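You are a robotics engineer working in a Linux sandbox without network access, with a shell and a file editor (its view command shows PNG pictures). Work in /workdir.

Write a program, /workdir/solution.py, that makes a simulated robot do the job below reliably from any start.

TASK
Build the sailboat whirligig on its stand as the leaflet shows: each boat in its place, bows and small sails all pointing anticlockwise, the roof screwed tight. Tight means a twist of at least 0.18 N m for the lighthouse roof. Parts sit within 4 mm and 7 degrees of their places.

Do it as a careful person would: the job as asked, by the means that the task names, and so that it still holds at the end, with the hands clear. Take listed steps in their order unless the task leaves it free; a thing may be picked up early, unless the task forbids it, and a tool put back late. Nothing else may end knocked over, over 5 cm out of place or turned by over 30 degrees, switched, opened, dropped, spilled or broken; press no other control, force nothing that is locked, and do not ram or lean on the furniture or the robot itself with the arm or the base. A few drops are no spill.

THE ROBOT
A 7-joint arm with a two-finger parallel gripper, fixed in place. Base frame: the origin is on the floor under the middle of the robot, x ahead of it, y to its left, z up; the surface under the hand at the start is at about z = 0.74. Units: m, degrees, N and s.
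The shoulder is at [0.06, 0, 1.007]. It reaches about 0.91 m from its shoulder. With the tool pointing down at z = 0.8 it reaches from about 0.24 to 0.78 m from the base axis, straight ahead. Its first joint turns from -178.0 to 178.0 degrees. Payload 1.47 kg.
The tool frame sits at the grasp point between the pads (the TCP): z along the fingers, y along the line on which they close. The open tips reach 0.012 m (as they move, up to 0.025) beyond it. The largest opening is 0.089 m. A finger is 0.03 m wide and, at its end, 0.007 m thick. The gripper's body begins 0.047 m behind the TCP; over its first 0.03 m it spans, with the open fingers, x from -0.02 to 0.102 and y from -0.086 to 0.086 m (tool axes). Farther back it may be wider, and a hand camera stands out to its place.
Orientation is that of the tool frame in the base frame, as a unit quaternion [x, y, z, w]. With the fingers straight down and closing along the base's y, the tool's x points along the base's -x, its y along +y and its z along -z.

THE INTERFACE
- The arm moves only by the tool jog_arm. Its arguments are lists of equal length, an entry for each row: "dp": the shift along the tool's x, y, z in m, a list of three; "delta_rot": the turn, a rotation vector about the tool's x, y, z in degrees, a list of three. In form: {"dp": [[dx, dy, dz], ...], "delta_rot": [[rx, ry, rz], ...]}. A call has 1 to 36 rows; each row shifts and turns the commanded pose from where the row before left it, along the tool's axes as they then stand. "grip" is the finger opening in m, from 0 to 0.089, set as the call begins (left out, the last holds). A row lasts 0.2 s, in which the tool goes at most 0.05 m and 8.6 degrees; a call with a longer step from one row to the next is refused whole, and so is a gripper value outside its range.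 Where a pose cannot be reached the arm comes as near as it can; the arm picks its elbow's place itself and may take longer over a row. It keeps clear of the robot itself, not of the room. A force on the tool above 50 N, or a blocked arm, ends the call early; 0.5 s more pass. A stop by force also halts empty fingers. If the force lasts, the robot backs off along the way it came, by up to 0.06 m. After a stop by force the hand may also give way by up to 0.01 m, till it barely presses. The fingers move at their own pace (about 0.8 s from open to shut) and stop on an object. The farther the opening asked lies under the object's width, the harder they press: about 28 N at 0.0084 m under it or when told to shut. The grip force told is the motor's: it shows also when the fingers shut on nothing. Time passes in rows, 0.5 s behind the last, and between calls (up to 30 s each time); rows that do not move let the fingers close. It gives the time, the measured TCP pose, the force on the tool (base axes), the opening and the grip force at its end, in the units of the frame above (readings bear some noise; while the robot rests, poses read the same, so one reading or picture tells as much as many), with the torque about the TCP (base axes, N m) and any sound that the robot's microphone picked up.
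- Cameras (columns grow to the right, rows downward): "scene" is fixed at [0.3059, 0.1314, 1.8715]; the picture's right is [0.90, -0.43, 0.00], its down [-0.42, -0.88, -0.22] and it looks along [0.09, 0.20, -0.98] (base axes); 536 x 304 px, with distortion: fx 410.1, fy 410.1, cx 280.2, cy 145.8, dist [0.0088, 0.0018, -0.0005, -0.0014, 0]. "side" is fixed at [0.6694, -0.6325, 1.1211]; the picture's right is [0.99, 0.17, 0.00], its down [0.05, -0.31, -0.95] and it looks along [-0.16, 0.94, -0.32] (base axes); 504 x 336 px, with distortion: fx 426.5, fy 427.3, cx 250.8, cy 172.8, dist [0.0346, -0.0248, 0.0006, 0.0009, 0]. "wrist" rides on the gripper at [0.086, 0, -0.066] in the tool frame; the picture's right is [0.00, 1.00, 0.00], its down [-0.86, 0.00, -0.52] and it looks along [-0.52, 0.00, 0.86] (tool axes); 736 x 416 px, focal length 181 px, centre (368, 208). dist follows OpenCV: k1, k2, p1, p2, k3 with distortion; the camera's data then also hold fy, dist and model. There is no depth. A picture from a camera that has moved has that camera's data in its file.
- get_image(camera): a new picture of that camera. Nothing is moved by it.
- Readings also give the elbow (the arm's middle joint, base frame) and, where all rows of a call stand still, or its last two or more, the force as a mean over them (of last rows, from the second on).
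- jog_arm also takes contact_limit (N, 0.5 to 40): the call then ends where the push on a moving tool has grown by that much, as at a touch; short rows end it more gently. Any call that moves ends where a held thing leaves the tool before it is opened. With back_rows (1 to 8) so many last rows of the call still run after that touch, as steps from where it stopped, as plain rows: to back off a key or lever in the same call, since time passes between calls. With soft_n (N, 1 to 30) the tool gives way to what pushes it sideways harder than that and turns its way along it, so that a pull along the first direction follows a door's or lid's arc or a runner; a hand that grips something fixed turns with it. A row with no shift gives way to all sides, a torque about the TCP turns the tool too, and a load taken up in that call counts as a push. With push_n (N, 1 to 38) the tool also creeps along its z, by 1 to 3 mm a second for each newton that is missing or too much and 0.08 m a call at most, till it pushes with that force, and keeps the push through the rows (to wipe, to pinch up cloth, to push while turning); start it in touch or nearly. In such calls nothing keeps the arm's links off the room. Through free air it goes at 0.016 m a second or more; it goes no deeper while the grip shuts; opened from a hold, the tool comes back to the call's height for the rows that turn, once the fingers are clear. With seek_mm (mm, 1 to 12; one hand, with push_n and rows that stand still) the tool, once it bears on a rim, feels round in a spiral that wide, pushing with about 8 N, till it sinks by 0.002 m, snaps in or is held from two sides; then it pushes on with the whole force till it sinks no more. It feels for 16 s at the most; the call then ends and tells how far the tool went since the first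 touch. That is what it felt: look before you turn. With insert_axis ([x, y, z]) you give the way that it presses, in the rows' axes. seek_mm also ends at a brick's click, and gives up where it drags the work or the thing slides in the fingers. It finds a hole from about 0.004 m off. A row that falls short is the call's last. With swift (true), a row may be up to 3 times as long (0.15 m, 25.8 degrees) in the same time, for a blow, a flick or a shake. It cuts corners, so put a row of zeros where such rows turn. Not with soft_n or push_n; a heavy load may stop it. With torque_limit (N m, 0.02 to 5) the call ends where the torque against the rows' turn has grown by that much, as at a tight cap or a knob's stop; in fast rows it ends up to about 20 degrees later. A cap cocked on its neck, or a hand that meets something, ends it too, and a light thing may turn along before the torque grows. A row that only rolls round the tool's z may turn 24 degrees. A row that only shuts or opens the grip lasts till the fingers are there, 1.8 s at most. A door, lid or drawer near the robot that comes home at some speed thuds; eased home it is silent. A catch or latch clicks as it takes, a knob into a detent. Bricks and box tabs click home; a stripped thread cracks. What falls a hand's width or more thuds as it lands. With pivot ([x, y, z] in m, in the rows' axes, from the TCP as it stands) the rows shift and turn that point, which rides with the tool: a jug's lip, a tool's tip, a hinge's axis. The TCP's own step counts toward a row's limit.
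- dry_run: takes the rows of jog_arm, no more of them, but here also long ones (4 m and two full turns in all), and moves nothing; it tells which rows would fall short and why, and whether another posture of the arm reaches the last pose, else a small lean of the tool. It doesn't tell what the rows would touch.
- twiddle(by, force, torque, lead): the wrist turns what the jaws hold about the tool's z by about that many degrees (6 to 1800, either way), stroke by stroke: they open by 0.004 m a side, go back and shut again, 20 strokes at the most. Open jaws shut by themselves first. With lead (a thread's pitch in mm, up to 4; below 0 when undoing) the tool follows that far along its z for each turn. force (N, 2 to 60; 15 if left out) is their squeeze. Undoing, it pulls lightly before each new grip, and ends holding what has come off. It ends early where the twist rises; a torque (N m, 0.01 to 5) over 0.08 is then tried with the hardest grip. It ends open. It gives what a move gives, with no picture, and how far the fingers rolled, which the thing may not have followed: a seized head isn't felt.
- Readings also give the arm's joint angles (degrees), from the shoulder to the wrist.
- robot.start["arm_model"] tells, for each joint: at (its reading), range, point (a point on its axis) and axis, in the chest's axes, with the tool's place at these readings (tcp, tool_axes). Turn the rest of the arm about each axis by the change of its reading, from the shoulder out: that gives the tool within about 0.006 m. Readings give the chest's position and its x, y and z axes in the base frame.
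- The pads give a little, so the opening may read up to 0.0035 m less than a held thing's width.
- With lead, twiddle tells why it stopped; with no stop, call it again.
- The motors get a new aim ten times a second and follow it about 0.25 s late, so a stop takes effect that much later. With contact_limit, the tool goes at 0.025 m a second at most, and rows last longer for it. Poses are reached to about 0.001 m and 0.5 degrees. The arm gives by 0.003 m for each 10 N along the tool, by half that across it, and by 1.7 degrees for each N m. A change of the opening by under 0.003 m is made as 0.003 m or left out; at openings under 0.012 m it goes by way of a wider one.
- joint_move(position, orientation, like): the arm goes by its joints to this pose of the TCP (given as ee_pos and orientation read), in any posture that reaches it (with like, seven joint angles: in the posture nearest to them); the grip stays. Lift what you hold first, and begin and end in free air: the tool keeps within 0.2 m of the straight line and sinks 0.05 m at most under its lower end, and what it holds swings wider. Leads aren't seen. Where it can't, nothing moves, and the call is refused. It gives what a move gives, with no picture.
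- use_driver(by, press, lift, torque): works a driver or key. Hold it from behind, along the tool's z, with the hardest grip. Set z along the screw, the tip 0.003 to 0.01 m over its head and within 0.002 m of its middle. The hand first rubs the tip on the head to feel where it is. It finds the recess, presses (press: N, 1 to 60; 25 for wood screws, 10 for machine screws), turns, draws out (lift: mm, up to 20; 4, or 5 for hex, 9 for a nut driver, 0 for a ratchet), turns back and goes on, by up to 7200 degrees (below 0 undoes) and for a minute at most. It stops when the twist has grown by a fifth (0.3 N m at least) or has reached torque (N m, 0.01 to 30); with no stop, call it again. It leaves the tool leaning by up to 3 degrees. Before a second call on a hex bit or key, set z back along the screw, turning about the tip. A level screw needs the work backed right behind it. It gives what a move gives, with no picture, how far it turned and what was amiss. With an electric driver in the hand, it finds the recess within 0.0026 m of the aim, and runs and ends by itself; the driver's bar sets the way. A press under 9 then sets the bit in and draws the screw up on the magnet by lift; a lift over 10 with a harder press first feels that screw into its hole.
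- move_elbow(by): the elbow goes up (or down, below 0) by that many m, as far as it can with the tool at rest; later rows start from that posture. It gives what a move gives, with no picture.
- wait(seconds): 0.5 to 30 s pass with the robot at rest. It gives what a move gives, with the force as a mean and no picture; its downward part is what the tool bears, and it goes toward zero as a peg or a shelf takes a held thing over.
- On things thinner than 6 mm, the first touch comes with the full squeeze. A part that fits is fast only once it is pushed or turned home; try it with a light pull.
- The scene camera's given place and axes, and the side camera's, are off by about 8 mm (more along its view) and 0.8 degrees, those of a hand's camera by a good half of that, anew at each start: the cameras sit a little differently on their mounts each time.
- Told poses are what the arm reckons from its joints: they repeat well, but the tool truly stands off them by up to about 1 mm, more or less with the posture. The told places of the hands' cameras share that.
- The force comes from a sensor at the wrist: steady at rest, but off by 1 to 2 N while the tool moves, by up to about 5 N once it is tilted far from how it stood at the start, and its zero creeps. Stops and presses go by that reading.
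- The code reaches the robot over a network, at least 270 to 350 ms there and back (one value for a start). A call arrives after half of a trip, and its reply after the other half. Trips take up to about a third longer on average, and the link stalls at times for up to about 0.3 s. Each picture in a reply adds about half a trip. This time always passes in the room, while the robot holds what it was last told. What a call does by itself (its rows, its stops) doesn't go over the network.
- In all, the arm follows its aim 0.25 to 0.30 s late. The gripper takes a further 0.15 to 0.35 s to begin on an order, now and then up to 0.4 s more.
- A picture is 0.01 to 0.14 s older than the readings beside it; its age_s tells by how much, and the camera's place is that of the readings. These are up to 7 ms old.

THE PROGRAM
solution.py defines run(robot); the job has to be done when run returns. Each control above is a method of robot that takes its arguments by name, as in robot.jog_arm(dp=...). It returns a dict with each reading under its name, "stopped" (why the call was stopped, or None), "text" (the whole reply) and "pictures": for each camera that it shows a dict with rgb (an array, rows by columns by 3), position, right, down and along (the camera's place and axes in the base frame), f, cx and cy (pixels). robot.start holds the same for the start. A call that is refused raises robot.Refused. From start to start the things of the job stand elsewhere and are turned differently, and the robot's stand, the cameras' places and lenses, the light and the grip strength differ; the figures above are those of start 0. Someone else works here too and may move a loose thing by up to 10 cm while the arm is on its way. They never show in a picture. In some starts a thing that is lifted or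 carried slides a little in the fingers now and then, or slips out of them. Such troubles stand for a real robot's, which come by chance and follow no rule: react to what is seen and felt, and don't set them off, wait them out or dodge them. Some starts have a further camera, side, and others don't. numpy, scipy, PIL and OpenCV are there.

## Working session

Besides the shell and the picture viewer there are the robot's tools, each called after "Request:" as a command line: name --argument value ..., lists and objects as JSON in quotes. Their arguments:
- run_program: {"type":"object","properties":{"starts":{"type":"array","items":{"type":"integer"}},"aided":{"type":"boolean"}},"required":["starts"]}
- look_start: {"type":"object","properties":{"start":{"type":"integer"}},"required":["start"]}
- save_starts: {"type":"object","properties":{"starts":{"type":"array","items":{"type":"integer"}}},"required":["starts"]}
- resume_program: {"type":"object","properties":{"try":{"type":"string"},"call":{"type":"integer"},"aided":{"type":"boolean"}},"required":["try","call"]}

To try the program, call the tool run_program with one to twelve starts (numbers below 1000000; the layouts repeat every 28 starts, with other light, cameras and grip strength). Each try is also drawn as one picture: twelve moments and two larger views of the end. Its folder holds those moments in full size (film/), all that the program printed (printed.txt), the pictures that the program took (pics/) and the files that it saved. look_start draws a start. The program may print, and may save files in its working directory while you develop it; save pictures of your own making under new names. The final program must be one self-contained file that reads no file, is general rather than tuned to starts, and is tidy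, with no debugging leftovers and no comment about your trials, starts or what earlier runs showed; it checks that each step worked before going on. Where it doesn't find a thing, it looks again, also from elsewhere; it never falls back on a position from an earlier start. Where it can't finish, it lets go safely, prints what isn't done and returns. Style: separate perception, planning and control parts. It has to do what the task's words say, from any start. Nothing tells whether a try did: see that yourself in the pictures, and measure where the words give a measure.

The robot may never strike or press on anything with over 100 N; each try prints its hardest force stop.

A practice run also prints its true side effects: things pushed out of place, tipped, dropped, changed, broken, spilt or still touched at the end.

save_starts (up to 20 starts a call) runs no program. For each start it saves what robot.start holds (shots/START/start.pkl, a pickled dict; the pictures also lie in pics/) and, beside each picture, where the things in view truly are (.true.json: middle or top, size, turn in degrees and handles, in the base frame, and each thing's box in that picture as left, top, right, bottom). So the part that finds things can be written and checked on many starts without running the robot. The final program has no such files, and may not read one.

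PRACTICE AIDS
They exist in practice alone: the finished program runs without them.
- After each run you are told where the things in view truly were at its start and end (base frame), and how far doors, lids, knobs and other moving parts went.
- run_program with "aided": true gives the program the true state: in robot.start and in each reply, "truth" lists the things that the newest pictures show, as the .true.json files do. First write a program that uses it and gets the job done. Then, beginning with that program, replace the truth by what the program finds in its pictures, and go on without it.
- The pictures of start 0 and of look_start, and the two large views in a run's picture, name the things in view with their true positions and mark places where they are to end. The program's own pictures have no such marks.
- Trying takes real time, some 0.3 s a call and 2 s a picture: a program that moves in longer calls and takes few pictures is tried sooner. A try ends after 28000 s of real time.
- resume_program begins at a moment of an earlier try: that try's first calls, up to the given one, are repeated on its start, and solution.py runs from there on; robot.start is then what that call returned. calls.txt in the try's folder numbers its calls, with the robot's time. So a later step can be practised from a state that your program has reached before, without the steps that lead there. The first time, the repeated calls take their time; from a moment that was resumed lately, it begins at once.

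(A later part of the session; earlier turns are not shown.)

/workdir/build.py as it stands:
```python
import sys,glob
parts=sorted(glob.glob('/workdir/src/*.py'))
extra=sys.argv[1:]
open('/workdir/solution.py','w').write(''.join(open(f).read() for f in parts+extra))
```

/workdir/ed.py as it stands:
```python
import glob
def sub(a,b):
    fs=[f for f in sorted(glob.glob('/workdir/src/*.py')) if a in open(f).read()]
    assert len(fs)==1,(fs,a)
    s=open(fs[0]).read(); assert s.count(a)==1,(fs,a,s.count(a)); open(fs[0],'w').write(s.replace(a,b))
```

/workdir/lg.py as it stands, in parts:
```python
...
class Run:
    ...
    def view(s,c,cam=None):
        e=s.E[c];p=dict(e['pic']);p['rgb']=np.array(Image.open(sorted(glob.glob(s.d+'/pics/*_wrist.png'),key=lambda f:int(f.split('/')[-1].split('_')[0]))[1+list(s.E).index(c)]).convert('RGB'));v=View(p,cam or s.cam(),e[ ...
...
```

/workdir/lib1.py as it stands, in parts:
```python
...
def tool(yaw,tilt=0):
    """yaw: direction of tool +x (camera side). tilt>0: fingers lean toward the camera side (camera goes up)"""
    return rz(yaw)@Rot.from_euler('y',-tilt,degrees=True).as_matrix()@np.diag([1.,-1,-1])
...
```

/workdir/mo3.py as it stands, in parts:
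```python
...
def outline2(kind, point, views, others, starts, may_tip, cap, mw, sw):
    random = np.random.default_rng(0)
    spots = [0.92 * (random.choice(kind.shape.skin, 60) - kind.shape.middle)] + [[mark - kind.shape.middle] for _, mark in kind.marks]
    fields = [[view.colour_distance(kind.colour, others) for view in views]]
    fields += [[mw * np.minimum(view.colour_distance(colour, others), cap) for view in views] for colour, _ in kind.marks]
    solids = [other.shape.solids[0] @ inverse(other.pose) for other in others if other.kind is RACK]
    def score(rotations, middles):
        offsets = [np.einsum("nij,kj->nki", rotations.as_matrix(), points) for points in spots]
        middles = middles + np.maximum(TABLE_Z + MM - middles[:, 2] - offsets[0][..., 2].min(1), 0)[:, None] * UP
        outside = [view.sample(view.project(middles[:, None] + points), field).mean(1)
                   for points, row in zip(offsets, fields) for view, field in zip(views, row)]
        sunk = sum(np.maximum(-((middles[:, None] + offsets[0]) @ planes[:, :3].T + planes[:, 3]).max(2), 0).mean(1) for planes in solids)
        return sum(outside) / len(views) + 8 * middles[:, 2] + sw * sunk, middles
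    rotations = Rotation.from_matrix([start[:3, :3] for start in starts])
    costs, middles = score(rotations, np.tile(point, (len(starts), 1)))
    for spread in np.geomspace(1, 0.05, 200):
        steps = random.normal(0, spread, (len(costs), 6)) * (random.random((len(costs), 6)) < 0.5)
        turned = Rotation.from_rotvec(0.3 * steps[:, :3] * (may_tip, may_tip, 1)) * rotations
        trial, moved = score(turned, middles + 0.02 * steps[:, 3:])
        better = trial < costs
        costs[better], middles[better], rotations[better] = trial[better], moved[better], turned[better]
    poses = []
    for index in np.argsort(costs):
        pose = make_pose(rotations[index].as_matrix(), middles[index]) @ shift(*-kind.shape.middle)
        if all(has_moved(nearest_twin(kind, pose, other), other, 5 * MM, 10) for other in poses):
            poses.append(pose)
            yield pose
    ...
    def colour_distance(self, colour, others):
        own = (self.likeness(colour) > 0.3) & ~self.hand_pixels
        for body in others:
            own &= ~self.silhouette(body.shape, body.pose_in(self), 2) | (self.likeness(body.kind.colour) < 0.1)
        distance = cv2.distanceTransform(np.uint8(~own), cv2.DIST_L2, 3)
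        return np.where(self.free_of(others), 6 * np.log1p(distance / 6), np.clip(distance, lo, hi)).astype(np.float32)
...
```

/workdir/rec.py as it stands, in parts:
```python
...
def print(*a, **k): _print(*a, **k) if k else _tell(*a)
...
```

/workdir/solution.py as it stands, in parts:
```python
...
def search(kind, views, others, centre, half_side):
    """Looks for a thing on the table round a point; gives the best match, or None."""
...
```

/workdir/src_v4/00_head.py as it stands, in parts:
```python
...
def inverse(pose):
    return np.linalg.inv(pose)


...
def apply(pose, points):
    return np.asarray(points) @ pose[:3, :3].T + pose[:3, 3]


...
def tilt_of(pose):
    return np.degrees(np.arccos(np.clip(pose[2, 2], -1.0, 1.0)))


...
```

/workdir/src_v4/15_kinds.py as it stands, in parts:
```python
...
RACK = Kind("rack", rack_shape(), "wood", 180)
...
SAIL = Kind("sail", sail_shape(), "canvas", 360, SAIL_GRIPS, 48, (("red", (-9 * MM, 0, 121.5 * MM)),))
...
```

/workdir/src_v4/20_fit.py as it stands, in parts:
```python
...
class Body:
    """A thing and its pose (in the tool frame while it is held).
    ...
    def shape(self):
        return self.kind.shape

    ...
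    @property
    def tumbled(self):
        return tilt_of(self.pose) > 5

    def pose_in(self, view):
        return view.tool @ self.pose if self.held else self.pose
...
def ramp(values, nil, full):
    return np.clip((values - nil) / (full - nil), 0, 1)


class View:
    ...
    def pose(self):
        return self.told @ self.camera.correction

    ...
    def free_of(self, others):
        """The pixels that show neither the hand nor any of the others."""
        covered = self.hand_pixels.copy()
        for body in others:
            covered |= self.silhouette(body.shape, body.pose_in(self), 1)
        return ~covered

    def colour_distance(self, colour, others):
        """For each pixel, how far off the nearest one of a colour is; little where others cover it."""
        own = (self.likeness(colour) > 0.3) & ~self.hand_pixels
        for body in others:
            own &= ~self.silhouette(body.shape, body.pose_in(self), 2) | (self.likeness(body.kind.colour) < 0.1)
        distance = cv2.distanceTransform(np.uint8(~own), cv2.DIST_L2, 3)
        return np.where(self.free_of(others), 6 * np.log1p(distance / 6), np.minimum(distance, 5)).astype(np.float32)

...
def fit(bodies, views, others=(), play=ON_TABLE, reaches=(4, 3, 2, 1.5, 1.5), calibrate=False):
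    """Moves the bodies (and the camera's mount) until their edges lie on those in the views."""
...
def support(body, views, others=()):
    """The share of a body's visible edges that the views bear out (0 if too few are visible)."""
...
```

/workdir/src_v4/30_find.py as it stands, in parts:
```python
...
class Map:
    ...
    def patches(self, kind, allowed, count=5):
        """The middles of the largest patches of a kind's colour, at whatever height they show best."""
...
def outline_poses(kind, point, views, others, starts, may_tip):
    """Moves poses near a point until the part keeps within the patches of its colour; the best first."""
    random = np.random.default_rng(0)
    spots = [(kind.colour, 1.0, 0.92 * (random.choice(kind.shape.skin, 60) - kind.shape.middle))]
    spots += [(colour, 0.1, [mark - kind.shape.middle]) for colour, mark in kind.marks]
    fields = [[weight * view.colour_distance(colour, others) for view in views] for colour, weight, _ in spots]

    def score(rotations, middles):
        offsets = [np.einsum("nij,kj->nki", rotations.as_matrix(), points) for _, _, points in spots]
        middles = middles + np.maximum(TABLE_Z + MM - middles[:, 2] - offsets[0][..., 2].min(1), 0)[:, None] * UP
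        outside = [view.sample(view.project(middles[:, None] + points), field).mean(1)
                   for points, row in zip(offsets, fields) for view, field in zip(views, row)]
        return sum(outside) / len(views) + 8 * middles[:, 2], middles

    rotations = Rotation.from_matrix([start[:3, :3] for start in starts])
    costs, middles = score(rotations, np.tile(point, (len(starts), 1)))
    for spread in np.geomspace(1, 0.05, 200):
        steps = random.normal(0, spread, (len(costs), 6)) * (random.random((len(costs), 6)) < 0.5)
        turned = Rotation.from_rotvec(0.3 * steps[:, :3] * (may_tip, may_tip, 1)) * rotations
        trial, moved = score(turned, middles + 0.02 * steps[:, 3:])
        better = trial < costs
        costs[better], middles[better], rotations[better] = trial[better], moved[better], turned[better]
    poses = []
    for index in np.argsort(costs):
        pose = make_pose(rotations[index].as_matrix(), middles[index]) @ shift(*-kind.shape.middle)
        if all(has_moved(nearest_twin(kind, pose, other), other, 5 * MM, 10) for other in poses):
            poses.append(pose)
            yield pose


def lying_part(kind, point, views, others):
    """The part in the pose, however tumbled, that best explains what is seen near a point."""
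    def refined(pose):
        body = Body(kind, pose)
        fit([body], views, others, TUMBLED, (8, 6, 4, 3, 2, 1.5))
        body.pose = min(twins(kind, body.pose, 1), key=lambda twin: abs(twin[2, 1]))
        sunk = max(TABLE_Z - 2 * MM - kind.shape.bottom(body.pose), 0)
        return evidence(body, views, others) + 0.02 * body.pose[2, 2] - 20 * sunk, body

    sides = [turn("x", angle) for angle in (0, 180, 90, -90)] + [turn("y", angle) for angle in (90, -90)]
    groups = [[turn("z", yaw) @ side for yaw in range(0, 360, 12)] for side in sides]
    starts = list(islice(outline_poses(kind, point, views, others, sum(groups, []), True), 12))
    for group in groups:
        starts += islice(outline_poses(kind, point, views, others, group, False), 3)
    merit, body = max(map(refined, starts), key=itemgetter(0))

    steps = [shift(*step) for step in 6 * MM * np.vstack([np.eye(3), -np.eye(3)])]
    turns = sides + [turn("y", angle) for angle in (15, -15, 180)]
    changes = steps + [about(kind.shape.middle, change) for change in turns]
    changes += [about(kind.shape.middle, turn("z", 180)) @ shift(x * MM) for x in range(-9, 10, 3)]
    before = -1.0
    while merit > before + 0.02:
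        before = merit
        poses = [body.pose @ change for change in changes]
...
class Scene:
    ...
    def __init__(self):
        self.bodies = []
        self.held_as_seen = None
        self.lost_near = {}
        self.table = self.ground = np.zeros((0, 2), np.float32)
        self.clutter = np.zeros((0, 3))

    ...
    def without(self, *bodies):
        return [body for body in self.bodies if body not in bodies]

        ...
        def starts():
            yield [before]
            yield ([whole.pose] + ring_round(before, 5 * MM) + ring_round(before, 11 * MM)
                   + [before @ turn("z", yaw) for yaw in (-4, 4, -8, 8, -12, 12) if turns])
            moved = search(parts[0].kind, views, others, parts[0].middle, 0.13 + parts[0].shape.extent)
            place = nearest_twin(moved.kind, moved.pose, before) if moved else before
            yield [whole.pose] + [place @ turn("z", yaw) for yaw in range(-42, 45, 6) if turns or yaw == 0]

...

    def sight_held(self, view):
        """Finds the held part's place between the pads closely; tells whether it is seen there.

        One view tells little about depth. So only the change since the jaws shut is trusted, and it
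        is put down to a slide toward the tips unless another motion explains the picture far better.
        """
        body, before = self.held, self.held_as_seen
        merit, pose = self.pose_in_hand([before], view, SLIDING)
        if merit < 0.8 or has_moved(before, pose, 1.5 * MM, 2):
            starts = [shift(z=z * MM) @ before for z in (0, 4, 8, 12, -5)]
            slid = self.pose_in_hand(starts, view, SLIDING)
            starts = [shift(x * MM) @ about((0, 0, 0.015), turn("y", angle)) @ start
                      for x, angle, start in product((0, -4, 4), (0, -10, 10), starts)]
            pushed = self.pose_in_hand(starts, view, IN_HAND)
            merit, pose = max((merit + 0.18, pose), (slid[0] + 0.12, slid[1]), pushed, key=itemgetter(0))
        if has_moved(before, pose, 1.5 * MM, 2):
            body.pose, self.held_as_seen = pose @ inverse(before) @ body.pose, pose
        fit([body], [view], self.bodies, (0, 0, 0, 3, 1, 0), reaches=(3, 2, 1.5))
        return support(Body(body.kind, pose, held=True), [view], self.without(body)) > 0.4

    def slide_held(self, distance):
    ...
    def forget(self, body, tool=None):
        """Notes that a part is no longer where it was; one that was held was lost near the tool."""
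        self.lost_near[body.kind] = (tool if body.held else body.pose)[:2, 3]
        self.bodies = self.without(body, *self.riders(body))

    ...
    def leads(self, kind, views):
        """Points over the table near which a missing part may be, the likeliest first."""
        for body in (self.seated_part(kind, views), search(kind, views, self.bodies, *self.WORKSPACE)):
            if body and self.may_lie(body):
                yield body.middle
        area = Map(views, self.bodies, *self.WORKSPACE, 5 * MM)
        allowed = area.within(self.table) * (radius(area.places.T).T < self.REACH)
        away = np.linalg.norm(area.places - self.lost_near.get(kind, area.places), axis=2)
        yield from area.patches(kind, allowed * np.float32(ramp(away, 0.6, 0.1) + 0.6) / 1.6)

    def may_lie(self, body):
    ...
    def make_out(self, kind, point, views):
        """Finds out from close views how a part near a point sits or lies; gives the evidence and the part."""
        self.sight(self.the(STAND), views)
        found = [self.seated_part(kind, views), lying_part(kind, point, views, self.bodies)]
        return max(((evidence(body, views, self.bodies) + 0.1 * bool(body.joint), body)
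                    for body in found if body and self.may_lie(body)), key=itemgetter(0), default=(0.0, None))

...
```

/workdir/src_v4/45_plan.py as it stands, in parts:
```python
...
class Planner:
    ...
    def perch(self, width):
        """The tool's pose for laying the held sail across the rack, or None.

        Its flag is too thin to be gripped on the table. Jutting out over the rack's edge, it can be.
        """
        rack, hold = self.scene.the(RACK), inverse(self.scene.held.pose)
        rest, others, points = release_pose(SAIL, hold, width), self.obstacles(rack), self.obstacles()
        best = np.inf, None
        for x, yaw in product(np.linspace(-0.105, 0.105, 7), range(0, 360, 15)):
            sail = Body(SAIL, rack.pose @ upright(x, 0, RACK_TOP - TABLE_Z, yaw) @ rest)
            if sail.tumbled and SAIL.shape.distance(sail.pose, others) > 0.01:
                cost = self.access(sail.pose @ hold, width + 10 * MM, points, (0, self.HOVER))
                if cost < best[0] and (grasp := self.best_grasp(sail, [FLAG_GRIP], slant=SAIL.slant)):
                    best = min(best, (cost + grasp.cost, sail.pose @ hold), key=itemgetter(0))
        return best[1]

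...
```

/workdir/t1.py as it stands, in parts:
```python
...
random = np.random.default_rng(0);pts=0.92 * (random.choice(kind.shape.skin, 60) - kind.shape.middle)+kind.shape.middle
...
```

```bash
cd /workdir && cat > p1.py <<'E'
from ed import sub
sub('''        return np.where(self.free_of(others), 6 * np.log1p(distance / 6), np.minimum(distance, 5)).astype(np.float32)''',
'''        return np.where(self.free_of(others), 6 * np.log1p(distance / 6), np.clip(distance, 1, 3)).astype(np.float32)''')
sub('''    spots = [(kind.colour, 1.0, 0.92 * (random.choice(kind.shape.skin, 60) - kind.shape.middle))]
    spots += [(colour, 0.1, [mark - kind.shape.middle]) for colour, mark in kind.marks]
    fields = [[weight * view.colour_distance(colour, others) for view in views] for colour, weight, _ in spots]

    def score(rotations, middles):
        offsets = [np.einsum("nij,kj->nki", rotations.as_matrix(), points) for _, _, points in spots]
''','''    spots = [0.92 * (random.choice(kind.shape.skin, 60) - kind.shape.middle)]
    fields = [[view.colour_distance(kind.colour, others) for view in views]]
    for colour, mark in kind.marks:
        spots.append([mark - kind.shape.middle])
        fields.append([0.15 * np.minimum(view.colour_distance(colour, others), 6) for view in views])
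    blocks = [other.shape.solids[0] @ inverse(other.pose) for other in others if other.kind is RACK]

    def score(rotations, middles):
        offsets = [np.einsum("nij,kj->nki", rotations.as_matrix(), points) for points in spots]
''')
sub('''        return sum(outside) / len(views) + 8 * middles[:, 2], middles
''','''        sunk = [np.maximum(-((middles[:, None] + offsets[0]) @ planes[:, :3].T + planes[:, 3]).max(2), 0).mean(1)
                for planes in blocks]
        return sum(outside) / len(views) + 500 * sum(sunk) + 8 * middles[:, 2], middles
''')
sub('''def lying_part(kind, point, views, others):''','''def lying_part(kind, point, views, others, last_seen=None):''')
sub('''    merit, body = max(map(refined, starts), key=itemgetter(0))
''','''    if last_seen is not None:
        starts.append(last_seen)
    merit, body = max(map(refined, starts), key=itemgetter(0))
''')
sub('''        self.lost_near = {}
''','''        self.last_seen = {}
''')
sub('''        """Notes that a part is no longer where it was; one that was held was lost near the tool."""
        self.lost_near[body.kind] = (tool if body.held else body.pose)[:2, 3]
''','''        """Notes that a part is no longer where it was; one that was held was lost at the tool."""
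        self.last_seen[body.kind] = tool @ body.pose if body.held else body.pose
''')
sub('''        away = np.linalg.norm(area.places - self.lost_near.get(kind, area.places), axis=2)
        yield from area.patches(kind, allowed * np.float32(ramp(away, 0.6, 0.1) + 0.6) / 1.6)
''','''        if kind in self.last_seen:
            away = np.linalg.norm(area.places - apply(self.last_seen[kind], kind.shape.middle)[:2], axis=2)
            allowed = allowed * (ramp(away, 0.6, 0.1) + 0.6) / 1.6
        yield from area.patches(kind, np.float32(allowed))
''')
sub('''lying_part(kind, point, views, self.bodies)]''','''lying_part(kind, point, views, self.bodies, self.last_seen.get(kind))]''')
sub('''    def tumbled(self):
        return tilt_of(self.pose) > 5
''','''    def tumbled(self):
        """Whether it doesn't stand upright, as no loose sail does."""
        return tilt_of(self.pose) > 5 or (self.kind is SAIL and not self.joint)
''')
sub('''            if sail.tumbled and SAIL.shape''','''            if tilt_of(rest) > 45 and SAIL.shape''')
sub('''    def sight_held(self, view):
        """Finds the held part's place between the pads closely; tells whether it is seen there.

        One view tells little about depth. So only the change since the jaws shut is trusted, and it
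        is put down to a slide toward the tips unless another motion explains the picture far better.
        """
''','''    def follow_held(self, view):
        """Notes how the held part has moved between the pads.

        One view tells little about depth. So only the change since the jaws shut is trusted, and it
        is put down to a slide toward the tips unless another motion explains the picture far better.
        """
''')
sub('''        fit([body], [view], self.bodies, (0, 0, 0, 3, 1, 0), reaches=(3, 2, 1.5))
        return support(Body(body.kind, pose, held=True), [view], self.without(body)) > 0.4
''','''
    def sight_held(self, view):
        """Finds the held part's place between the pads closely; tells whether it is seen there."""
        body = self.held
        edge_on = body.kind is SAIL and abs(body.pose[1, 1]) > 0.7
        if not edge_on:
            self.follow_held(view)
        fit([body], [view], self.bodies, (0, 0, 0, 1 if edge_on else 3, 1, 0), reaches=(3, 2, 1.5))
        return max(support(probe, [view], self.without(body))
                   for probe in (body, Body(body.kind, self.held_as_seen, held=True))) > 0.4
''')
E
python3 p1.py && grep -n "lost_near" src/*.py *.py exp/*.py | cut -c1-160; sed -n '/def follow_held/,/def slide_held/p' src/30_find.py
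```

```text
p1.py:31:sub('''        self.lost_near = {}
p1.py:35:        self.lost_near[body.kind] = (tool if body.held else body.pose)[:2, 3]
p1.py:39:sub('''        away = np.linalg.norm(area.places - self.lost_near.get(kind, area.places), axis=2)
solution.py:952:        self.lost_near = {}
solution.py:1160:        self.lost_near[body.kind] = (tool if body.held else body.pose)[:2, 3]
solution.py:1184:        away = np.linalg.norm(area.places - self.lost_near.get(kind, area.places), axis=2)
    def follow_held(self, view):
        """Notes how the held part has moved between the pads.

        One view tells little about depth. So only the change since the jaws shut is trusted, and it
        is put down to a slide toward the tips unless another motion explains the picture far better.
        """
        body, before = self.held, self.held_as_seen
        merit, pose = self.pose_in_hand([before], view, SLIDING)
        if merit < 0.8 or has_moved(before, pose, 1.5 * MM, 2):
            starts = [shift(z=z * MM) @ before for z in (0, 4, 8, 12, -5)]
            slid = self.pose_in_hand(starts, view, SLIDING)
            starts = [shift(x * MM) @ about((0, 0, 0.015), turn("y", angle)) @ start
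                      for x, angle, start in product((0, -4, 4), (0, -10, 10), starts)]
            pushed = self.pose_in_hand(starts, view, IN_HAND)
            merit, pose = max((merit + 0.18, pose), (slid[0] + 0.12, slid[1]), pushed, key=itemgetter(0))
        if has_moved(before, pose, 1.5 * MM, 2):
            body.pose, self.held_as_seen = pose @ inverse(before) @ body.pose, pose

    def sight_held(self, view):
        """Finds the held part's place between the pads closely; tells whether it is seen there."""
        body = self.held
        edge_on = body.kind is SAIL and abs(body.pose[1, 1]) > 0.7
        if not edge_on:
            self.follow_held(view)
        fit([body], [view], self.bodies, (0, 0, 0, 1 if edge_on else 3, 1, 0), reaches=(3, 2, 1.5))
        return max(support(probe, [view], self.without(body))
                   for probe in (body, Body(body.kind, self.held_as_seen, held=True))) > 0.4

    def slide_held(self, distance):
```

```bash
cd /workdir && python3 build.py rec.py && python3 -c "import ast;ast.parse(open('solution.py').read())" && cat > chk.py <<'E'
"""checks the end state of runs against the leaflet, from the last truth that the recorder logged"""
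import sys,glob,re
for d in sorted(glob.glob('/workdir/runs/%s*'%sys.argv[1])):
    L=open(d+'/trace.txt').read().split('\n')
    taps=[int(m[1]) for l in L if (m:=re.search(r'down taps (\d+)',l))]
    print(d.split('/')[-1],'taps',taps,[l for l in L if 'END' in l])
    for l in L:
        if re.search('Trouble|made out|MOVED|STOP|drag|Not done|Error',l): print('   ',l[:170])
E
```

```text
(no output)
```

Request:
run_program --starts '[56,57,58,59,60,61]' --aided true

```text
start 56: the program ran to its end; ended at 1687 s after 651 calls; force stops 0; side effects: none; picture: runs/029_start56/film.png
truly, at the start (base frame, m): whirligig stand middle [0.353, 0.349, 0.834], turned 103.0 degrees; brass bearing disc middle [0.769, 0.212, 0.744], turned 129.0 degrees; teal cross arm middle [0.339, 0.521, 0.756], turned -134.0 degrees; white cross arm middle [0.261, 0.567, 0.756], turned 45.0 degrees; red boat hull middle [0.709, -0.058, 0.752], turned 119.0 degrees; wooden sail middle [0.108, 0.525, 0.81], turned -31.0 degrees; blue boat hull middle [0.629, 0.05, 0.752], turned -75.0 degrees; wooden sail middle [0.144, 0.585, 0.81], turned -31.0 degrees; orange boat hull middle [0.474, 0.256, 0.752], turned -135.0 degrees; wooden sail middle [0.18, 0.645, 0.81], turned -31.0 degrees; green boat hull middle [0.456, 0.134, 0.752], turned 34.0 degrees; wooden sail middle [0.217, 0.705, 0.81], turned -31.0 degrees; white tower piece middle [0.566, 0.195, 0.762], turned -94.0 degrees; black tower piece middle [0.857, 0.093, 0.757], turned 14.0 degrees; gallery disc middle [0.537, 0.107, 0.744], turned -138.0 degrees; lantern bead middle [0.673, 0.164, 0.751], turned 123.0 degrees
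truly, at the end (base frame, m): whirligig stand middle [0.354, 0.348, 0.834], turned 103.0 degrees; brass bearing disc middle [0.353, 0.349, 0.784], turned 160.0 degrees; teal cross arm middle [0.354, 0.349, 0.804], turned -151.0 degrees; white cross arm middle [0.354, 0.349, 0.804], turned 119.0 degrees; red boat hull middle [0.454, 0.418, 0.813], turned 119.0 degrees; wooden sail middle [0.453, 0.421, 0.875], turned 119.0 degrees; blue boat hull middle [0.284, 0.45, 0.813], turned -151.0 degrees; wooden sail middle [0.255, 0.277, 0.875], turned -61.0 degrees; orange boat hull middle [0.253, 0.279, 0.813], turned -61.0 degrees; wooden sail middle [0.426, 0.248, 0.875], turned 29.0 degrees; green boat hull middle [0.424, 0.247, 0.813], turned 29.0 degrees; wooden sail middle [0.282, 0.448, 0.875], turned -151.0 degrees; white tower piece middle [0.353, 0.349, 0.828], turned -61.0 degrees; black tower piece middle [0.354, 0.349, 0.868], turned 42.0 degrees; gallery disc middle [0.354, 0.348, 0.89], turned -109.0 degrees; lantern bead middle [0.354, 0.348, 0.906], turned 151.0 degrees
  77 STOP jog_arm stopped in row 4: the held thing left the tool; the commanded pose is now the measured one
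  77 Trouble: stopped in row 4: the held thing left the tool; the commanded pose is now the measured one.
 140 MOVED white cross arm [0.261 0.567 0.756] [0.21  0.53  0.756] 45.0 45.0 0
 163 STOP jog_arm stopped in row 6: the held thing left the tool; the commanded pose is now the measured one
 163 Trouble: stopped in row 6: the held thing left the tool; the commanded pose is now the measured one.
 479 Trouble: the orange hull didn't go onto the teal arm.

start 57: the program ran to its end; ended at 1279 s after 491 calls; force stops 0; side effects: none; picture: runs/029_start57/film.png
truly, at the start (base frame, m): whirligig stand middle [0.544, -0.059, 0.834], turned 86.0 degrees; brass bearing disc middle [0.504, -0.231, 0.744], turned -25.0 degrees; teal cross arm middle [0.55, 0.095, 0.756], turned -176.0 degrees; white cross arm middle [0.469, 0.224, 0.756], turned 165.0 degrees; red boat hull middle [0.362, -0.232, 0.752], turned -11.0 degrees; wooden sail middle [0.394, 0.341, 0.81], turned -79.0 degrees; blue boat hull middle [0.404, -0.337, 0.752], turned 91.0 degrees; wooden sail middle [0.463, 0.355, 0.81], turned -79.0 degrees; orange boat hull middle [0.38, 0.02, 0.752], turned 10.0 degrees; wooden sail middle [0.531, 0.369, 0.81], turned -79.0 degrees; green boat hull middle [0.621, -0.504, 0.752], turned -151.0 degrees; wooden sail middle [0.6, 0.383, 0.81], turned -79.0 degrees; white tower piece middle [0.713, -0.349, 0.762], turned -132.0 degrees; black tower piece middle [0.586, -0.372, 0.757], turned -81.0 degrees; gallery disc middle [0.624, -0.235, 0.744], turned 140.0 degrees; lantern bead middle [0.405, -0.503, 0.751], turned -43.0 degrees
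truly, at the end (base frame, m): whirligig stand middle [0.543, -0.058, 0.834], turned 85.0 degrees; brass bearing disc middle [0.544, -0.058, 0.784], turned 7.0 degrees; teal cross arm middle [0.544, -0.058, 0.804], turned 127.0 degrees; white cross arm middle [0.544, -0.058, 0.804], turned -144.0 degrees; red boat hull middle [0.625, -0.149, 0.813], turned 37.0 degrees; wooden sail middle [0.634, 0.023, 0.875], turned 127.0 degrees; blue boat hull middle [0.635, 0.022, 0.813], turned 128.0 degrees; wooden sail middle [0.46, 0.032, 0.875], turned -143.0 degrees; orange boat hull middle [0.462, 0.033, 0.813], turned -143.0 degrees; wooden sail middle [0.453, -0.142, 0.875], turned -54.0 degrees; green boat hull middle [0.452, -0.139, 0.813], turned -54.0 degrees; wooden sail middle [0.627, -0.148, 0.875], turned 37.0 degrees; white tower piece middle [0.543, -0.058, 0.828], turned -110.0 degrees; black tower piece middle [0.544, -0.058, 0.868], turned -60.0 degrees; gallery disc middle [0.544, -0.058, 0.89], turned -177.0 degrees; lantern bead middle [0.544, -0.058, 0.906], turned 6.0 degrees
  99  held True [-0.3  0.   5.7] [-0. -0.  0.] free [-0.9 -0.3  0.8] [0.5 0.  0. ] 0.88 [ 15 -11 -25 125  -6  56   2]
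 439  gauge 5.1

start 58: the program ran to its end; ended at 1498 s after 535 calls; force stops 0; side effects: none; picture: runs/029_start58/film.png
truly, at the start (base frame, m): whirligig stand middle [0.594, -0.017, 0.834], turned 18.0 degrees; brass bearing disc middle [0.514, -0.618, 0.744], turned 89.0 degrees; teal cross arm middle [0.52, 0.098, 0.756], turned 0.0 degrees; white cross arm middle [0.529, 0.151, 0.756], turned 0.0 degrees; red boat hull middle [0.386, -0.256, 0.752], turned 91.0 degrees; wooden sail middle [0.424, 0.272, 0.81], turned -78.0 degrees; blue boat hull middle [0.409, -0.598, 0.752], turned 49.0 degrees; wooden sail middle [0.493, 0.286, 0.81], turned -78.0 degrees; orange boat hull middle [0.449, -0.46, 0.752], turned -158.0 degrees; wooden sail middle [0.561, 0.301, 0.81], turned -78.0 degrees; green boat hull middle [0.592, -0.326, 0.752], turned 122.0 degrees; wooden sail middle [0.629, 0.316, 0.81], turned -78.0 degrees; white tower piece middle [0.609, -0.483, 0.762], turned -53.0 degrees; black tower piece middle [0.759, -0.304, 0.757], turned 56.0 degrees; gallery disc middle [0.54, -0.165, 0.744], turned -169.0 degrees; lantern bead middle [0.318, -0.359, 0.751], turned 27.0 degrees
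truly, at the end (base frame, m): whirligig stand middle [0.594, -0.017, 0.834], turned 18.0 degrees; brass bearing disc middle [0.594, -0.016, 0.784], turned 179.0 degrees; teal cross arm middle [0.594, -0.017, 0.804], turned -38.0 degrees; white cross arm middle [0.594, -0.017, 0.804], turned 52.0 degrees; red boat hull middle [0.697, -0.083, 0.813], turned 52.0 degrees; wooden sail middle [0.659, 0.088, 0.875], turned 142.0 degrees; blue boat hull middle [0.661, 0.087, 0.813], turned 142.0 degrees; wooden sail middle [0.49, 0.046, 0.875], turned -128.0 degrees; orange boat hull middle [0.492, 0.049, 0.813], turned -127.0 degrees; wooden sail middle [0.698, -0.081, 0.875], turned 52.0 degrees; green boat hull middle [0.528, -0.121, 0.813], turned -38.0 degrees; wooden sail middle [0.53, -0.122, 0.875], turned -37.0 degrees; white tower piece middle [0.594, -0.016, 0.828], turned -18.0 degrees; black tower piece middle [0.594, -0.017, 0.868], turned 139.0 degrees; gallery disc middle [0.594, -0.017, 0.89], turned -161.0 degrees; lantern bead middle [0.594, -0.016, 0.906], turned 78.0 degrees
  91 STOP jog_arm stopped in row 5: the held thing left the tool; the commanded pose is now the measured one
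  91 Trouble: stopped in row 5: the held thing left the tool; the commanded pose is now the measured one.
 234  held True [-0.  -0.   3.1] [-0. -0.  0.] free [-0.1 -0.  -0. ] [ 0.1 -0.2 -0. ] 0.84 [ -8   5   3 106   0  68   3]
 286  held True [-0.2 -0.1 -3.9] [-0. -0.  0.] free [-0.7  0.2  0.3] [-0.1 -0.4  0. ] 0.82 [ -5   6   0 108   0  66   2]
 340 STOP jog_arm stopped in row 9: the held thing left the tool; the commanded pose is now the measured one
 340 Trouble: stopped in row 9: the held thing left the tool; the commanded pose is now the measured one.
 471  gauge 2.9

start 59: the program ran to its end; ended at 1140 s after 425 calls; force stops 0; side effects: none; picture: runs/029_start59/film.png
truly, at the start (base frame, m): whirligig stand middle [0.556, 0.018, 0.834], turned -37.0 degrees; brass bearing disc middle [0.328, -0.031, 0.744], turned 64.0 degrees; teal cross arm middle [0.463, 0.157, 0.756], turned 4.0 degrees; white cross arm middle [0.47, 0.225, 0.756], turned 0.0 degrees; red boat hull middle [0.368, -0.4, 0.752], turned -132.0 degrees; wooden sail middle [0.317, 0.322, 0.81], turned -95.0 degrees; blue boat hull middle [0.471, -0.519, 0.752], turned -162.0 degrees; wooden sail middle [0.387, 0.316, 0.81], turned -95.0 degrees; orange boat hull middle [0.446, -0.297, 0.752], turned 177.0 degrees; wooden sail middle [0.456, 0.311, 0.81], turned -95.0 degrees; green boat hull middle [0.608, -0.136, 0.752], turned -18.0 degrees; wooden sail middle [0.526, 0.305, 0.81], turned -95.0 degrees; white tower piece middle [0.629, -0.28, 0.762], turned -144.0 degrees; black tower piece middle [0.708, -0.523, 0.757], turned 114.0 degrees; gallery disc middle [0.349, -0.224, 0.744], turned -161.0 degrees; lantern bead middle [0.607, -0.422, 0.751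], turned -106.0 degrees
truly, at the end (base frame, m): whirligig stand middle [0.556, 0.018, 0.834], turned -37.0 degrees; brass bearing disc middle [0.556, 0.019, 0.784], turned 60.0 degrees; teal cross arm middle [0.557, 0.018, 0.804], turned -8.0 degrees; white cross arm middle [0.556, 0.018, 0.804], turned 82.0 degrees; red boat hull middle [0.679, 0.011, 0.813], turned 81.0 degrees; wooden sail middle [0.68, 0.013, 0.875], turned 82.0 degrees; blue boat hull middle [0.562, 0.14, 0.813], turned 172.0 degrees; wooden sail middle [0.434, 0.022, 0.875], turned -98.0 degrees; orange boat hull middle [0.434, 0.025, 0.813], turned -98.0 degrees; wooden sail middle [0.559, 0.14, 0.875], turned 172.0 degrees; green boat hull middle [0.551, -0.104, 0.813], turned -8.0 degrees; wooden sail middle [0.554, -0.105, 0.875], turned -7.0 degrees; white tower piece middle [0.556, 0.018, 0.828], turned -108.0 degrees; black tower piece middle [0.556, 0.018, 0.868], turned -163.0 degrees; gallery disc middle [0.556, 0.019, 0.89], turned -128.0 degrees; lantern bead middle [0.556, 0.019, 0.906], turned -70.0 degrees
 189 MOVED gallery disc [ 0.349 -0.224  0.744] [ 0.307 -0.14   0.744] -161.0 -165.0 0

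start 60: the program ran to its end; ended at 1940 s after 777 calls; force stops 0; side effects: none; picture: runs/029_start60/film.png
truly, at the start (base frame, m): whirligig stand middle [0.366, 0.091, 0.834], turned 45.0 degrees; brass bearing disc middle [0.528, 0.01, 0.744], turned -68.0 degrees; teal cross arm middle [0.47, 0.21, 0.756], turned 0.0 degrees; white cross arm middle [0.623, 0.262, 0.756], turned 3.0 degrees; red boat hull middle [0.454, -0.356, 0.752], turned -94.0 degrees; wooden sail middle [0.419, 0.449, 0.81], turned -113.0 degrees; blue boat hull middle [0.418, -0.508, 0.752], turned -37.0 degrees; wooden sail middle [0.483, 0.421, 0.81], turned -113.0 degrees; orange boat hull middle [0.368, -0.215, 0.752], turned 69.0 degrees; wooden sail middle [0.547, 0.394, 0.81], turned -113.0 degrees; green boat hull middle [0.618, -0.506, 0.752], turned 114.0 degrees; wooden sail middle [0.611, 0.366, 0.81], turned -113.0 degrees; white tower piece middle [0.583, -0.168, 0.762], turned -67.0 degrees; black tower piece middle [0.463, -0.248, 0.757], turned -156.0 degrees; gallery disc middle [0.68, -0.233, 0.744], turned 18.0 degrees; lantern bead middle [0.385, -0.318, 0.751], turned 123.0 degrees
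truly, at the end (base frame, m): whirligig stand middle [0.365, 0.094, 0.834], turned 46.0 degrees; brass bearing disc middle [0.365, 0.094, 0.784], turned -52.0 degrees; teal cross arm middle [0.365, 0.094, 0.804], turned 47.0 degrees; white cross arm middle [0.365, 0.094, 0.804], turned -44.0 degrees; red boat hull middle [0.439, 0.191, 0.813], turned 137.0 degrees; wooden sail middle [0.292, -0.006, 0.875], turned -43.0 degrees; blue boat hull middle [0.269, 0.171, 0.813], turned -134.0 degrees; wooden sail middle [0.461, 0.02, 0.875], turned 46.0 degrees; orange boat hull middle [0.29, -0.004, 0.813], turned -43.0 degrees; wooden sail middle [0.437, 0.193, 0.875], turned 137.0 degrees; green boat hull middle [0.46, 0.018, 0.813], turned 46.0 degrees; wooden sail middle [0.268, 0.169, 0.875], turned -133.0 degrees; white tower piece middle [0.365, 0.094, 0.828], turned -40.0 degrees; black tower piece middle [0.365, 0.094, 0.868], turned -109.0 degrees; gallery disc middle [0.365, 0.094, 0.89], turned 50.0 degrees; lantern bead middle [0.366, 0.094, 0.906], turned -175.0 degrees
 165 Trouble: the white tower piece didn't go onto the stand.
 512 Trouble: the roof isn't screwed down.
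 684  gauge 2.4
 729  gauge 4.7

start 61: the program ran to its end; ended at 1701 s after 635 calls; force stops 0; side effects: none; picture: runs/029_start61/film.png
truly, at the start (base frame, m): whirligig stand middle [0.382, 0.386, 0.834], turned 161.0 degrees; brass bearing disc middle [0.748, 0.289, 0.744], turned -34.0 degrees; teal cross arm middle [0.403, 0.66, 0.756], turned 128.0 degrees; white cross arm middle [0.279, 0.521, 0.756], turned -155.0 degrees; red boat hull middle [0.372, 0.209, 0.752], turned 123.0 degrees; wooden sail middle [0.047, 0.484, 0.81], turned -34.0 degrees; blue boat hull middle [0.459, 0.031, 0.752], turned -26.0 degrees; wooden sail middle [0.087, 0.541, 0.81], turned -34.0 degrees; orange boat hull middle [0.6, 0.137, 0.752], turned 111.0 degrees; wooden sail middle [0.126, 0.599, 0.81], turned -34.0 degrees; green boat hull middle [0.655, 0.217, 0.752], turned -26.0 degrees; wooden sail middle [0.166, 0.657, 0.81], turned -34.0 degrees; white tower piece middle [0.539, 0.487, 0.762], turned -81.0 degrees; black tower piece middle [0.628, 0.421, 0.757], turned 119.0 degrees; gallery disc middle [0.602, 0.005, 0.744], turned 55.0 degrees; lantern bead middle [0.444, 0.271, 0.751], turned -166.0 degrees
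truly, at the end (base frame, m): whirligig stand middle [0.382, 0.386, 0.834], turned 161.0 degrees; brass bearing disc middle [0.382, 0.386, 0.784], turned -16.0 degrees; teal cross arm middle [0.382, 0.386, 0.804], turned -110.0 degrees; white cross arm middle [0.382, 0.387, 0.804], turned 160.0 degrees; red boat hull middle [0.414, 0.506, 0.813], turned 159.0 degrees; wooden sail middle [0.263, 0.415, 0.875], turned -111.0 degrees; blue boat hull middle [0.264, 0.417, 0.813], turned -110.0 degrees; wooden sail middle [0.411, 0.507, 0.875], turned 159.0 degrees; orange boat hull middle [0.35, 0.267, 0.813], turned -21.0 degrees; wooden sail middle [0.502, 0.358, 0.875], turned 69.0 degrees; green boat hull middle [0.501, 0.355, 0.813], turned 69.0 degrees; wooden sail middle [0.352, 0.266, 0.875], turned -21.0 degrees; white tower piece middle [0.382, 0.387, 0.828], turned -69.0 degrees; black tower piece middle [0.383, 0.386, 0.868], turned 144.0 degrees; gallery disc middle [0.382, 0.386, 0.89], turned 111.0 degrees; lantern bead middle [0.382, 0.387, 0.906], turned -141.0 degrees
  88 STOP jog_arm stopped in row 7: the held thing left the tool; the commanded pose is now the measured one
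  88 Trouble: stopped in row 7: the held thing left the tool; the commanded pose is now the measured one.
 162 MOVED white cross arm [0.279 0.521 0.756] [0.344 0.479 0.756] -155.0 -156.0 0
 339 STOP jog_arm stopped in row 14: the held thing left the tool; the commanded pose is now the measured one
 339 Trouble: stopped in row 14: the held thing left the tool; the commanded pose is now the measured one.
 385 STOP jog_arm stopped in row 5: the held thing left the tool; the commanded pose is now the measured one
 385 Trouble: stopped in row 5: the held thing left the tool; the commanded pose is now the measured one.
 432  held True [-1.  -0.1  6.4] [ 0.   1.6 -0. ] free [-0.3 -0.   0.3] [ 0.  -0.2  0. ] 0.79 [ 43   3  25 130  -2  47   0]
```

```bash
cd /workdir && python3 chk.py 029 | cut -c1-200 | head -50; echo; awk '($1>=100 && $1<=240)' runs/029_start60/trace.txt | grep -v "^.\{12\} sight \|move_elbow" | cut -c1-220 | head -50
```

```text
029_start56 taps [1, 1, 11, 1, 1, 1, 1, 1, 9, 1, 27, 1, 1, 1, 1, 1, 1] [' 651 1686.7 END cpu 164 real 1223']
      77  228.7 STOP jog_arm stopped in row 4: the held thing left the tool; the commanded pose is now the measured one
      77  228.7 Trouble: stopped in row 4: the held thing left the tool; the commanded pose is now the measured one.
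     119  341.2 made out teal arm lead [0.341 0.522 0.756] 0.91 ('', array([0.341, 0.523, 0.756]), 0) true ([0.341, 0.522, 0.756], 0)
     140  404.9 MOVED white cross arm [0.261 0.567 0.756] [0.21  0.53  0.756] 45.0 45.0 0
     163  452.6 STOP jog_arm stopped in row 6: the held thing left the tool; the commanded pose is now the measured one
     163  452.6 Trouble: stopped in row 6: the held thing left the tool; the commanded pose is now the measured one.
     200  553.6 made out white arm lead [0.703 0.056 0.756] 0.83 ('', array([0.702, 0.056, 0.756]), 0) true ([0.702, 0.056, 0.756], 0)
     479 1264.9 Trouble: the orange hull didn't go onto the teal arm.
029_start57 taps [1, 1, 1, 18, 1, 1, 1, 1, 1, 27, 1, 9, 1, 1, 7, 1] [' 491 1278.4 END cpu 122 real 1009']
029_start58 taps [1, 1, 2, 7, 1, 1, 1, 1, 1, 1, 1, 2, 1, 2, 1, 2] [' 535 1497.5 END cpu 159 real 1062']
      91  266.2 STOP jog_arm stopped in row 5: the held thing left the tool; the commanded pose is now the measured one
      91  266.2 Trouble: stopped in row 5: the held thing left the tool; the commanded pose is now the measured one.
     128  366.3 made out teal arm lead [0.511 0.094 0.756] 0.93 ('', array([0.51 , 0.094, 0.756]), 0) true ([0.51, 0.095, 0.756], 0)
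     340  990.3 STOP jog_arm stopped in row 9: the held thing left the tool; the commanded pose is now the measured one
     340  990.3 Trouble: stopped in row 9: the held thing left the tool; the commanded pose is now the measured one.
     379 1091.1 made out blue hull lead [ 0.439 -0.578  0.752] 0.81 ('', array([ 0.438, -0.577,  0.752]), 0) true ([0.438, -0.577, 0.752], 0)
029_start59 taps [15, 1, 1, 1, 2, 1, 1, 1, 1, 1, 1, 1, 1, 1, 1, 1] [' 425 1139.4 END cpu 104 real 875']
     189  465.7 MOVED gallery disc [ 0.349 -0.224  0.744] [ 0.307 -0.14   0.744] -161.0 -165.0 0
029_start60 taps [5, 1, 2, 28, 50, 22, 12, 4, 4, 8, 11, 6, 1, 2, 2, 3, 2] [' 777 1940.1 END cpu 219 real 1462']
     165  390.4 Trouble: the white tower piece didn't go onto the stand.
     214  523.5 made out sail lead [0.613 0.365 0.81 ] 0.60 ('joint', array([0.613, 0.365, 0.81 ]), 0) true ([0.611, 0.366, 0.81], 0)
     223  567.9 made out sail lead [0.615 0.365 0.795] 0.62 ('joint', array([0.613, 0.365, 0.81 ]), 0) true ([0.611, 0.366, 0.81], 0)
     232  613.7 made out sail lead [0.59  0.615 0.83 ] 0.66 ('joint', array([0.613, 0.365, 0.81 ]), 0) true ([0.611, 0.366, 0.81], 0)
     512 1270.9 Trouble: the roof isn't screwed down.
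029_start61 taps [14, 1, 1, 1, 1, 1, 3, 1, 2, 7, 1, 2, 1, 2, 26, 1] [' 635 1700.8 END cpu 244 real 1325']
      88  237.3 STOP jog_arm stopped in row 7: the held thing left the tool; the commanded pose is now the measured one
      88  237.3 Trouble: stopped in row 7: the held thing left the tool; the commanded pose is now the measured one.
     125  346.1 made out red hull lead [0.382 0.212 0.752] 0.86 ('', array([0.383, 0.211, 0.752]), 0) true ([0.383, 0.211, 0.752], 0)
     162  446.8 MOVED white cross arm [0.279 0.521 0.756] [0.344 0.479 0.756] -155.0 -156.0 0
     339  958.7 STOP jog_arm stopped in row 14: the held thing left the tool; the commanded pose is now the measured one
     339  958.7 Trouble: stopped in row 14: the held thing left the tool; the commanded pose is now the measured one.
     376 1065.6 made out blue hull lead [0.436 0.161 0.752] 0.84 ('', array([0.436, 0.16 , 0.752]), 0) true ([0.436, 0.16, 0.752], 0)
     385 1093.5 STOP jog_arm stopped in row 5: the held thing left the tool; the commanded pose is now the measured one
     385 1093.5 Trouble: stopped in row 5: the held thing left the tool; the commanded pose is now the measured one.
     421 1199.8 made out blue hull lead [0.435 0.162 0.752] 0.84 ('', array([0.435, 0.16 , 0.752]), 0) true ([0.435, 0.16, 0.752], 0)

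 106  294.9  seize white tower piece True off [-1.   1.4 -0.2] [0.2 0.3 0. ] bias [ 1.6  0.1 -0.7] [ 0.2  1.2 -0. ] w 0.0459 tilt 0 [ -4  29 -15 109  11  43 -10]
 109  302.5    true held white tower piece [ 2.3 -0.2 -0.1] 0
 109  302.5  closely stand [-0.  -0.3  0. ] [0. 0. 0.] 0.81
 109  302.5  held True [-0.1  0.1  0. ] [0. 0. 0.] free [ 0.1 -0.1  0.1] [-0.2  0.4 -0. ] 0.90 [ 13 -37  -2 143  -2  74  -4]
 165  390.4  down taps 28 [91.9 88.4 83.3 84.4 85.6 87.  87.5 87.7 89.2 89.3 90.9 89.8 84.1 82.2 84.1 85.8 86.9 88.  88.8 89.3 90.1 90.2 92.3 91.8 93.3 93.3 93.2 93.1] F [-0.1, 0.4, 0.5]
 165  390.4 Trouble: the white tower piece didn't go onto the stand.
 166  392.3   . wait None [ 14 -30   2 143   1  68   0] 0.0456 [0.3625, 0.0938, 0.9801]
 170  400.1   . joint_move None [ 11 -10  -1 101   0  89   0] 0.0456 [0.473, 0.0735, 1.1296]
 173  409.7  let go [-0.1  0.5  2.3] F [0.0, 0.3, 0.1]
 175  413.2 set down
 176  415.1   . wait None [  4  21  -5 115   3  45  -2] 0.0564 [0.5815, 0.0, 0.8263]
 180  424.1   . joint_move None [ -6 -10  -4 101  -1  89   0] 0.0564 [0.4734, -0.0729, 1.1304]
 204  478.2  mounted sail 2.3 yaw 45.7
 204  478.2  mounted sail 1.7 yaw 45.7
 204  478.2  mounted sail 0.8 yaw 45.7
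 214  523.5 made out sail lead [0.613 0.365 0.81 ] 0.60 ('joint', array([0.613, 0.365, 0.81 ]), 0) true ([0.611, 0.366, 0.81], 0)
 223  567.9 made out sail lead [0.615 0.365 0.795] 0.62 ('joint', array([0.613, 0.365, 0.81 ]), 0) true ([0.611, 0.366, 0.81], 0)
 232  613.7 made out sail lead [0.59  0.615 0.83 ] 0.66 ('joint', array([0.613, 0.365, 0.81 ]), 0) true ([0.611, 0.366, 0.81], 0)
 240  644.5  seize white tower piece True off [-0.7  0.1 -1. ] [-0.1  0.3 -0. ] bias [ 1.5  0.2 -0.6] [-0.2  1.1  0. ] w 0.0459 tilt 0 [ 13  25 -13 116   9  40  -6]
```

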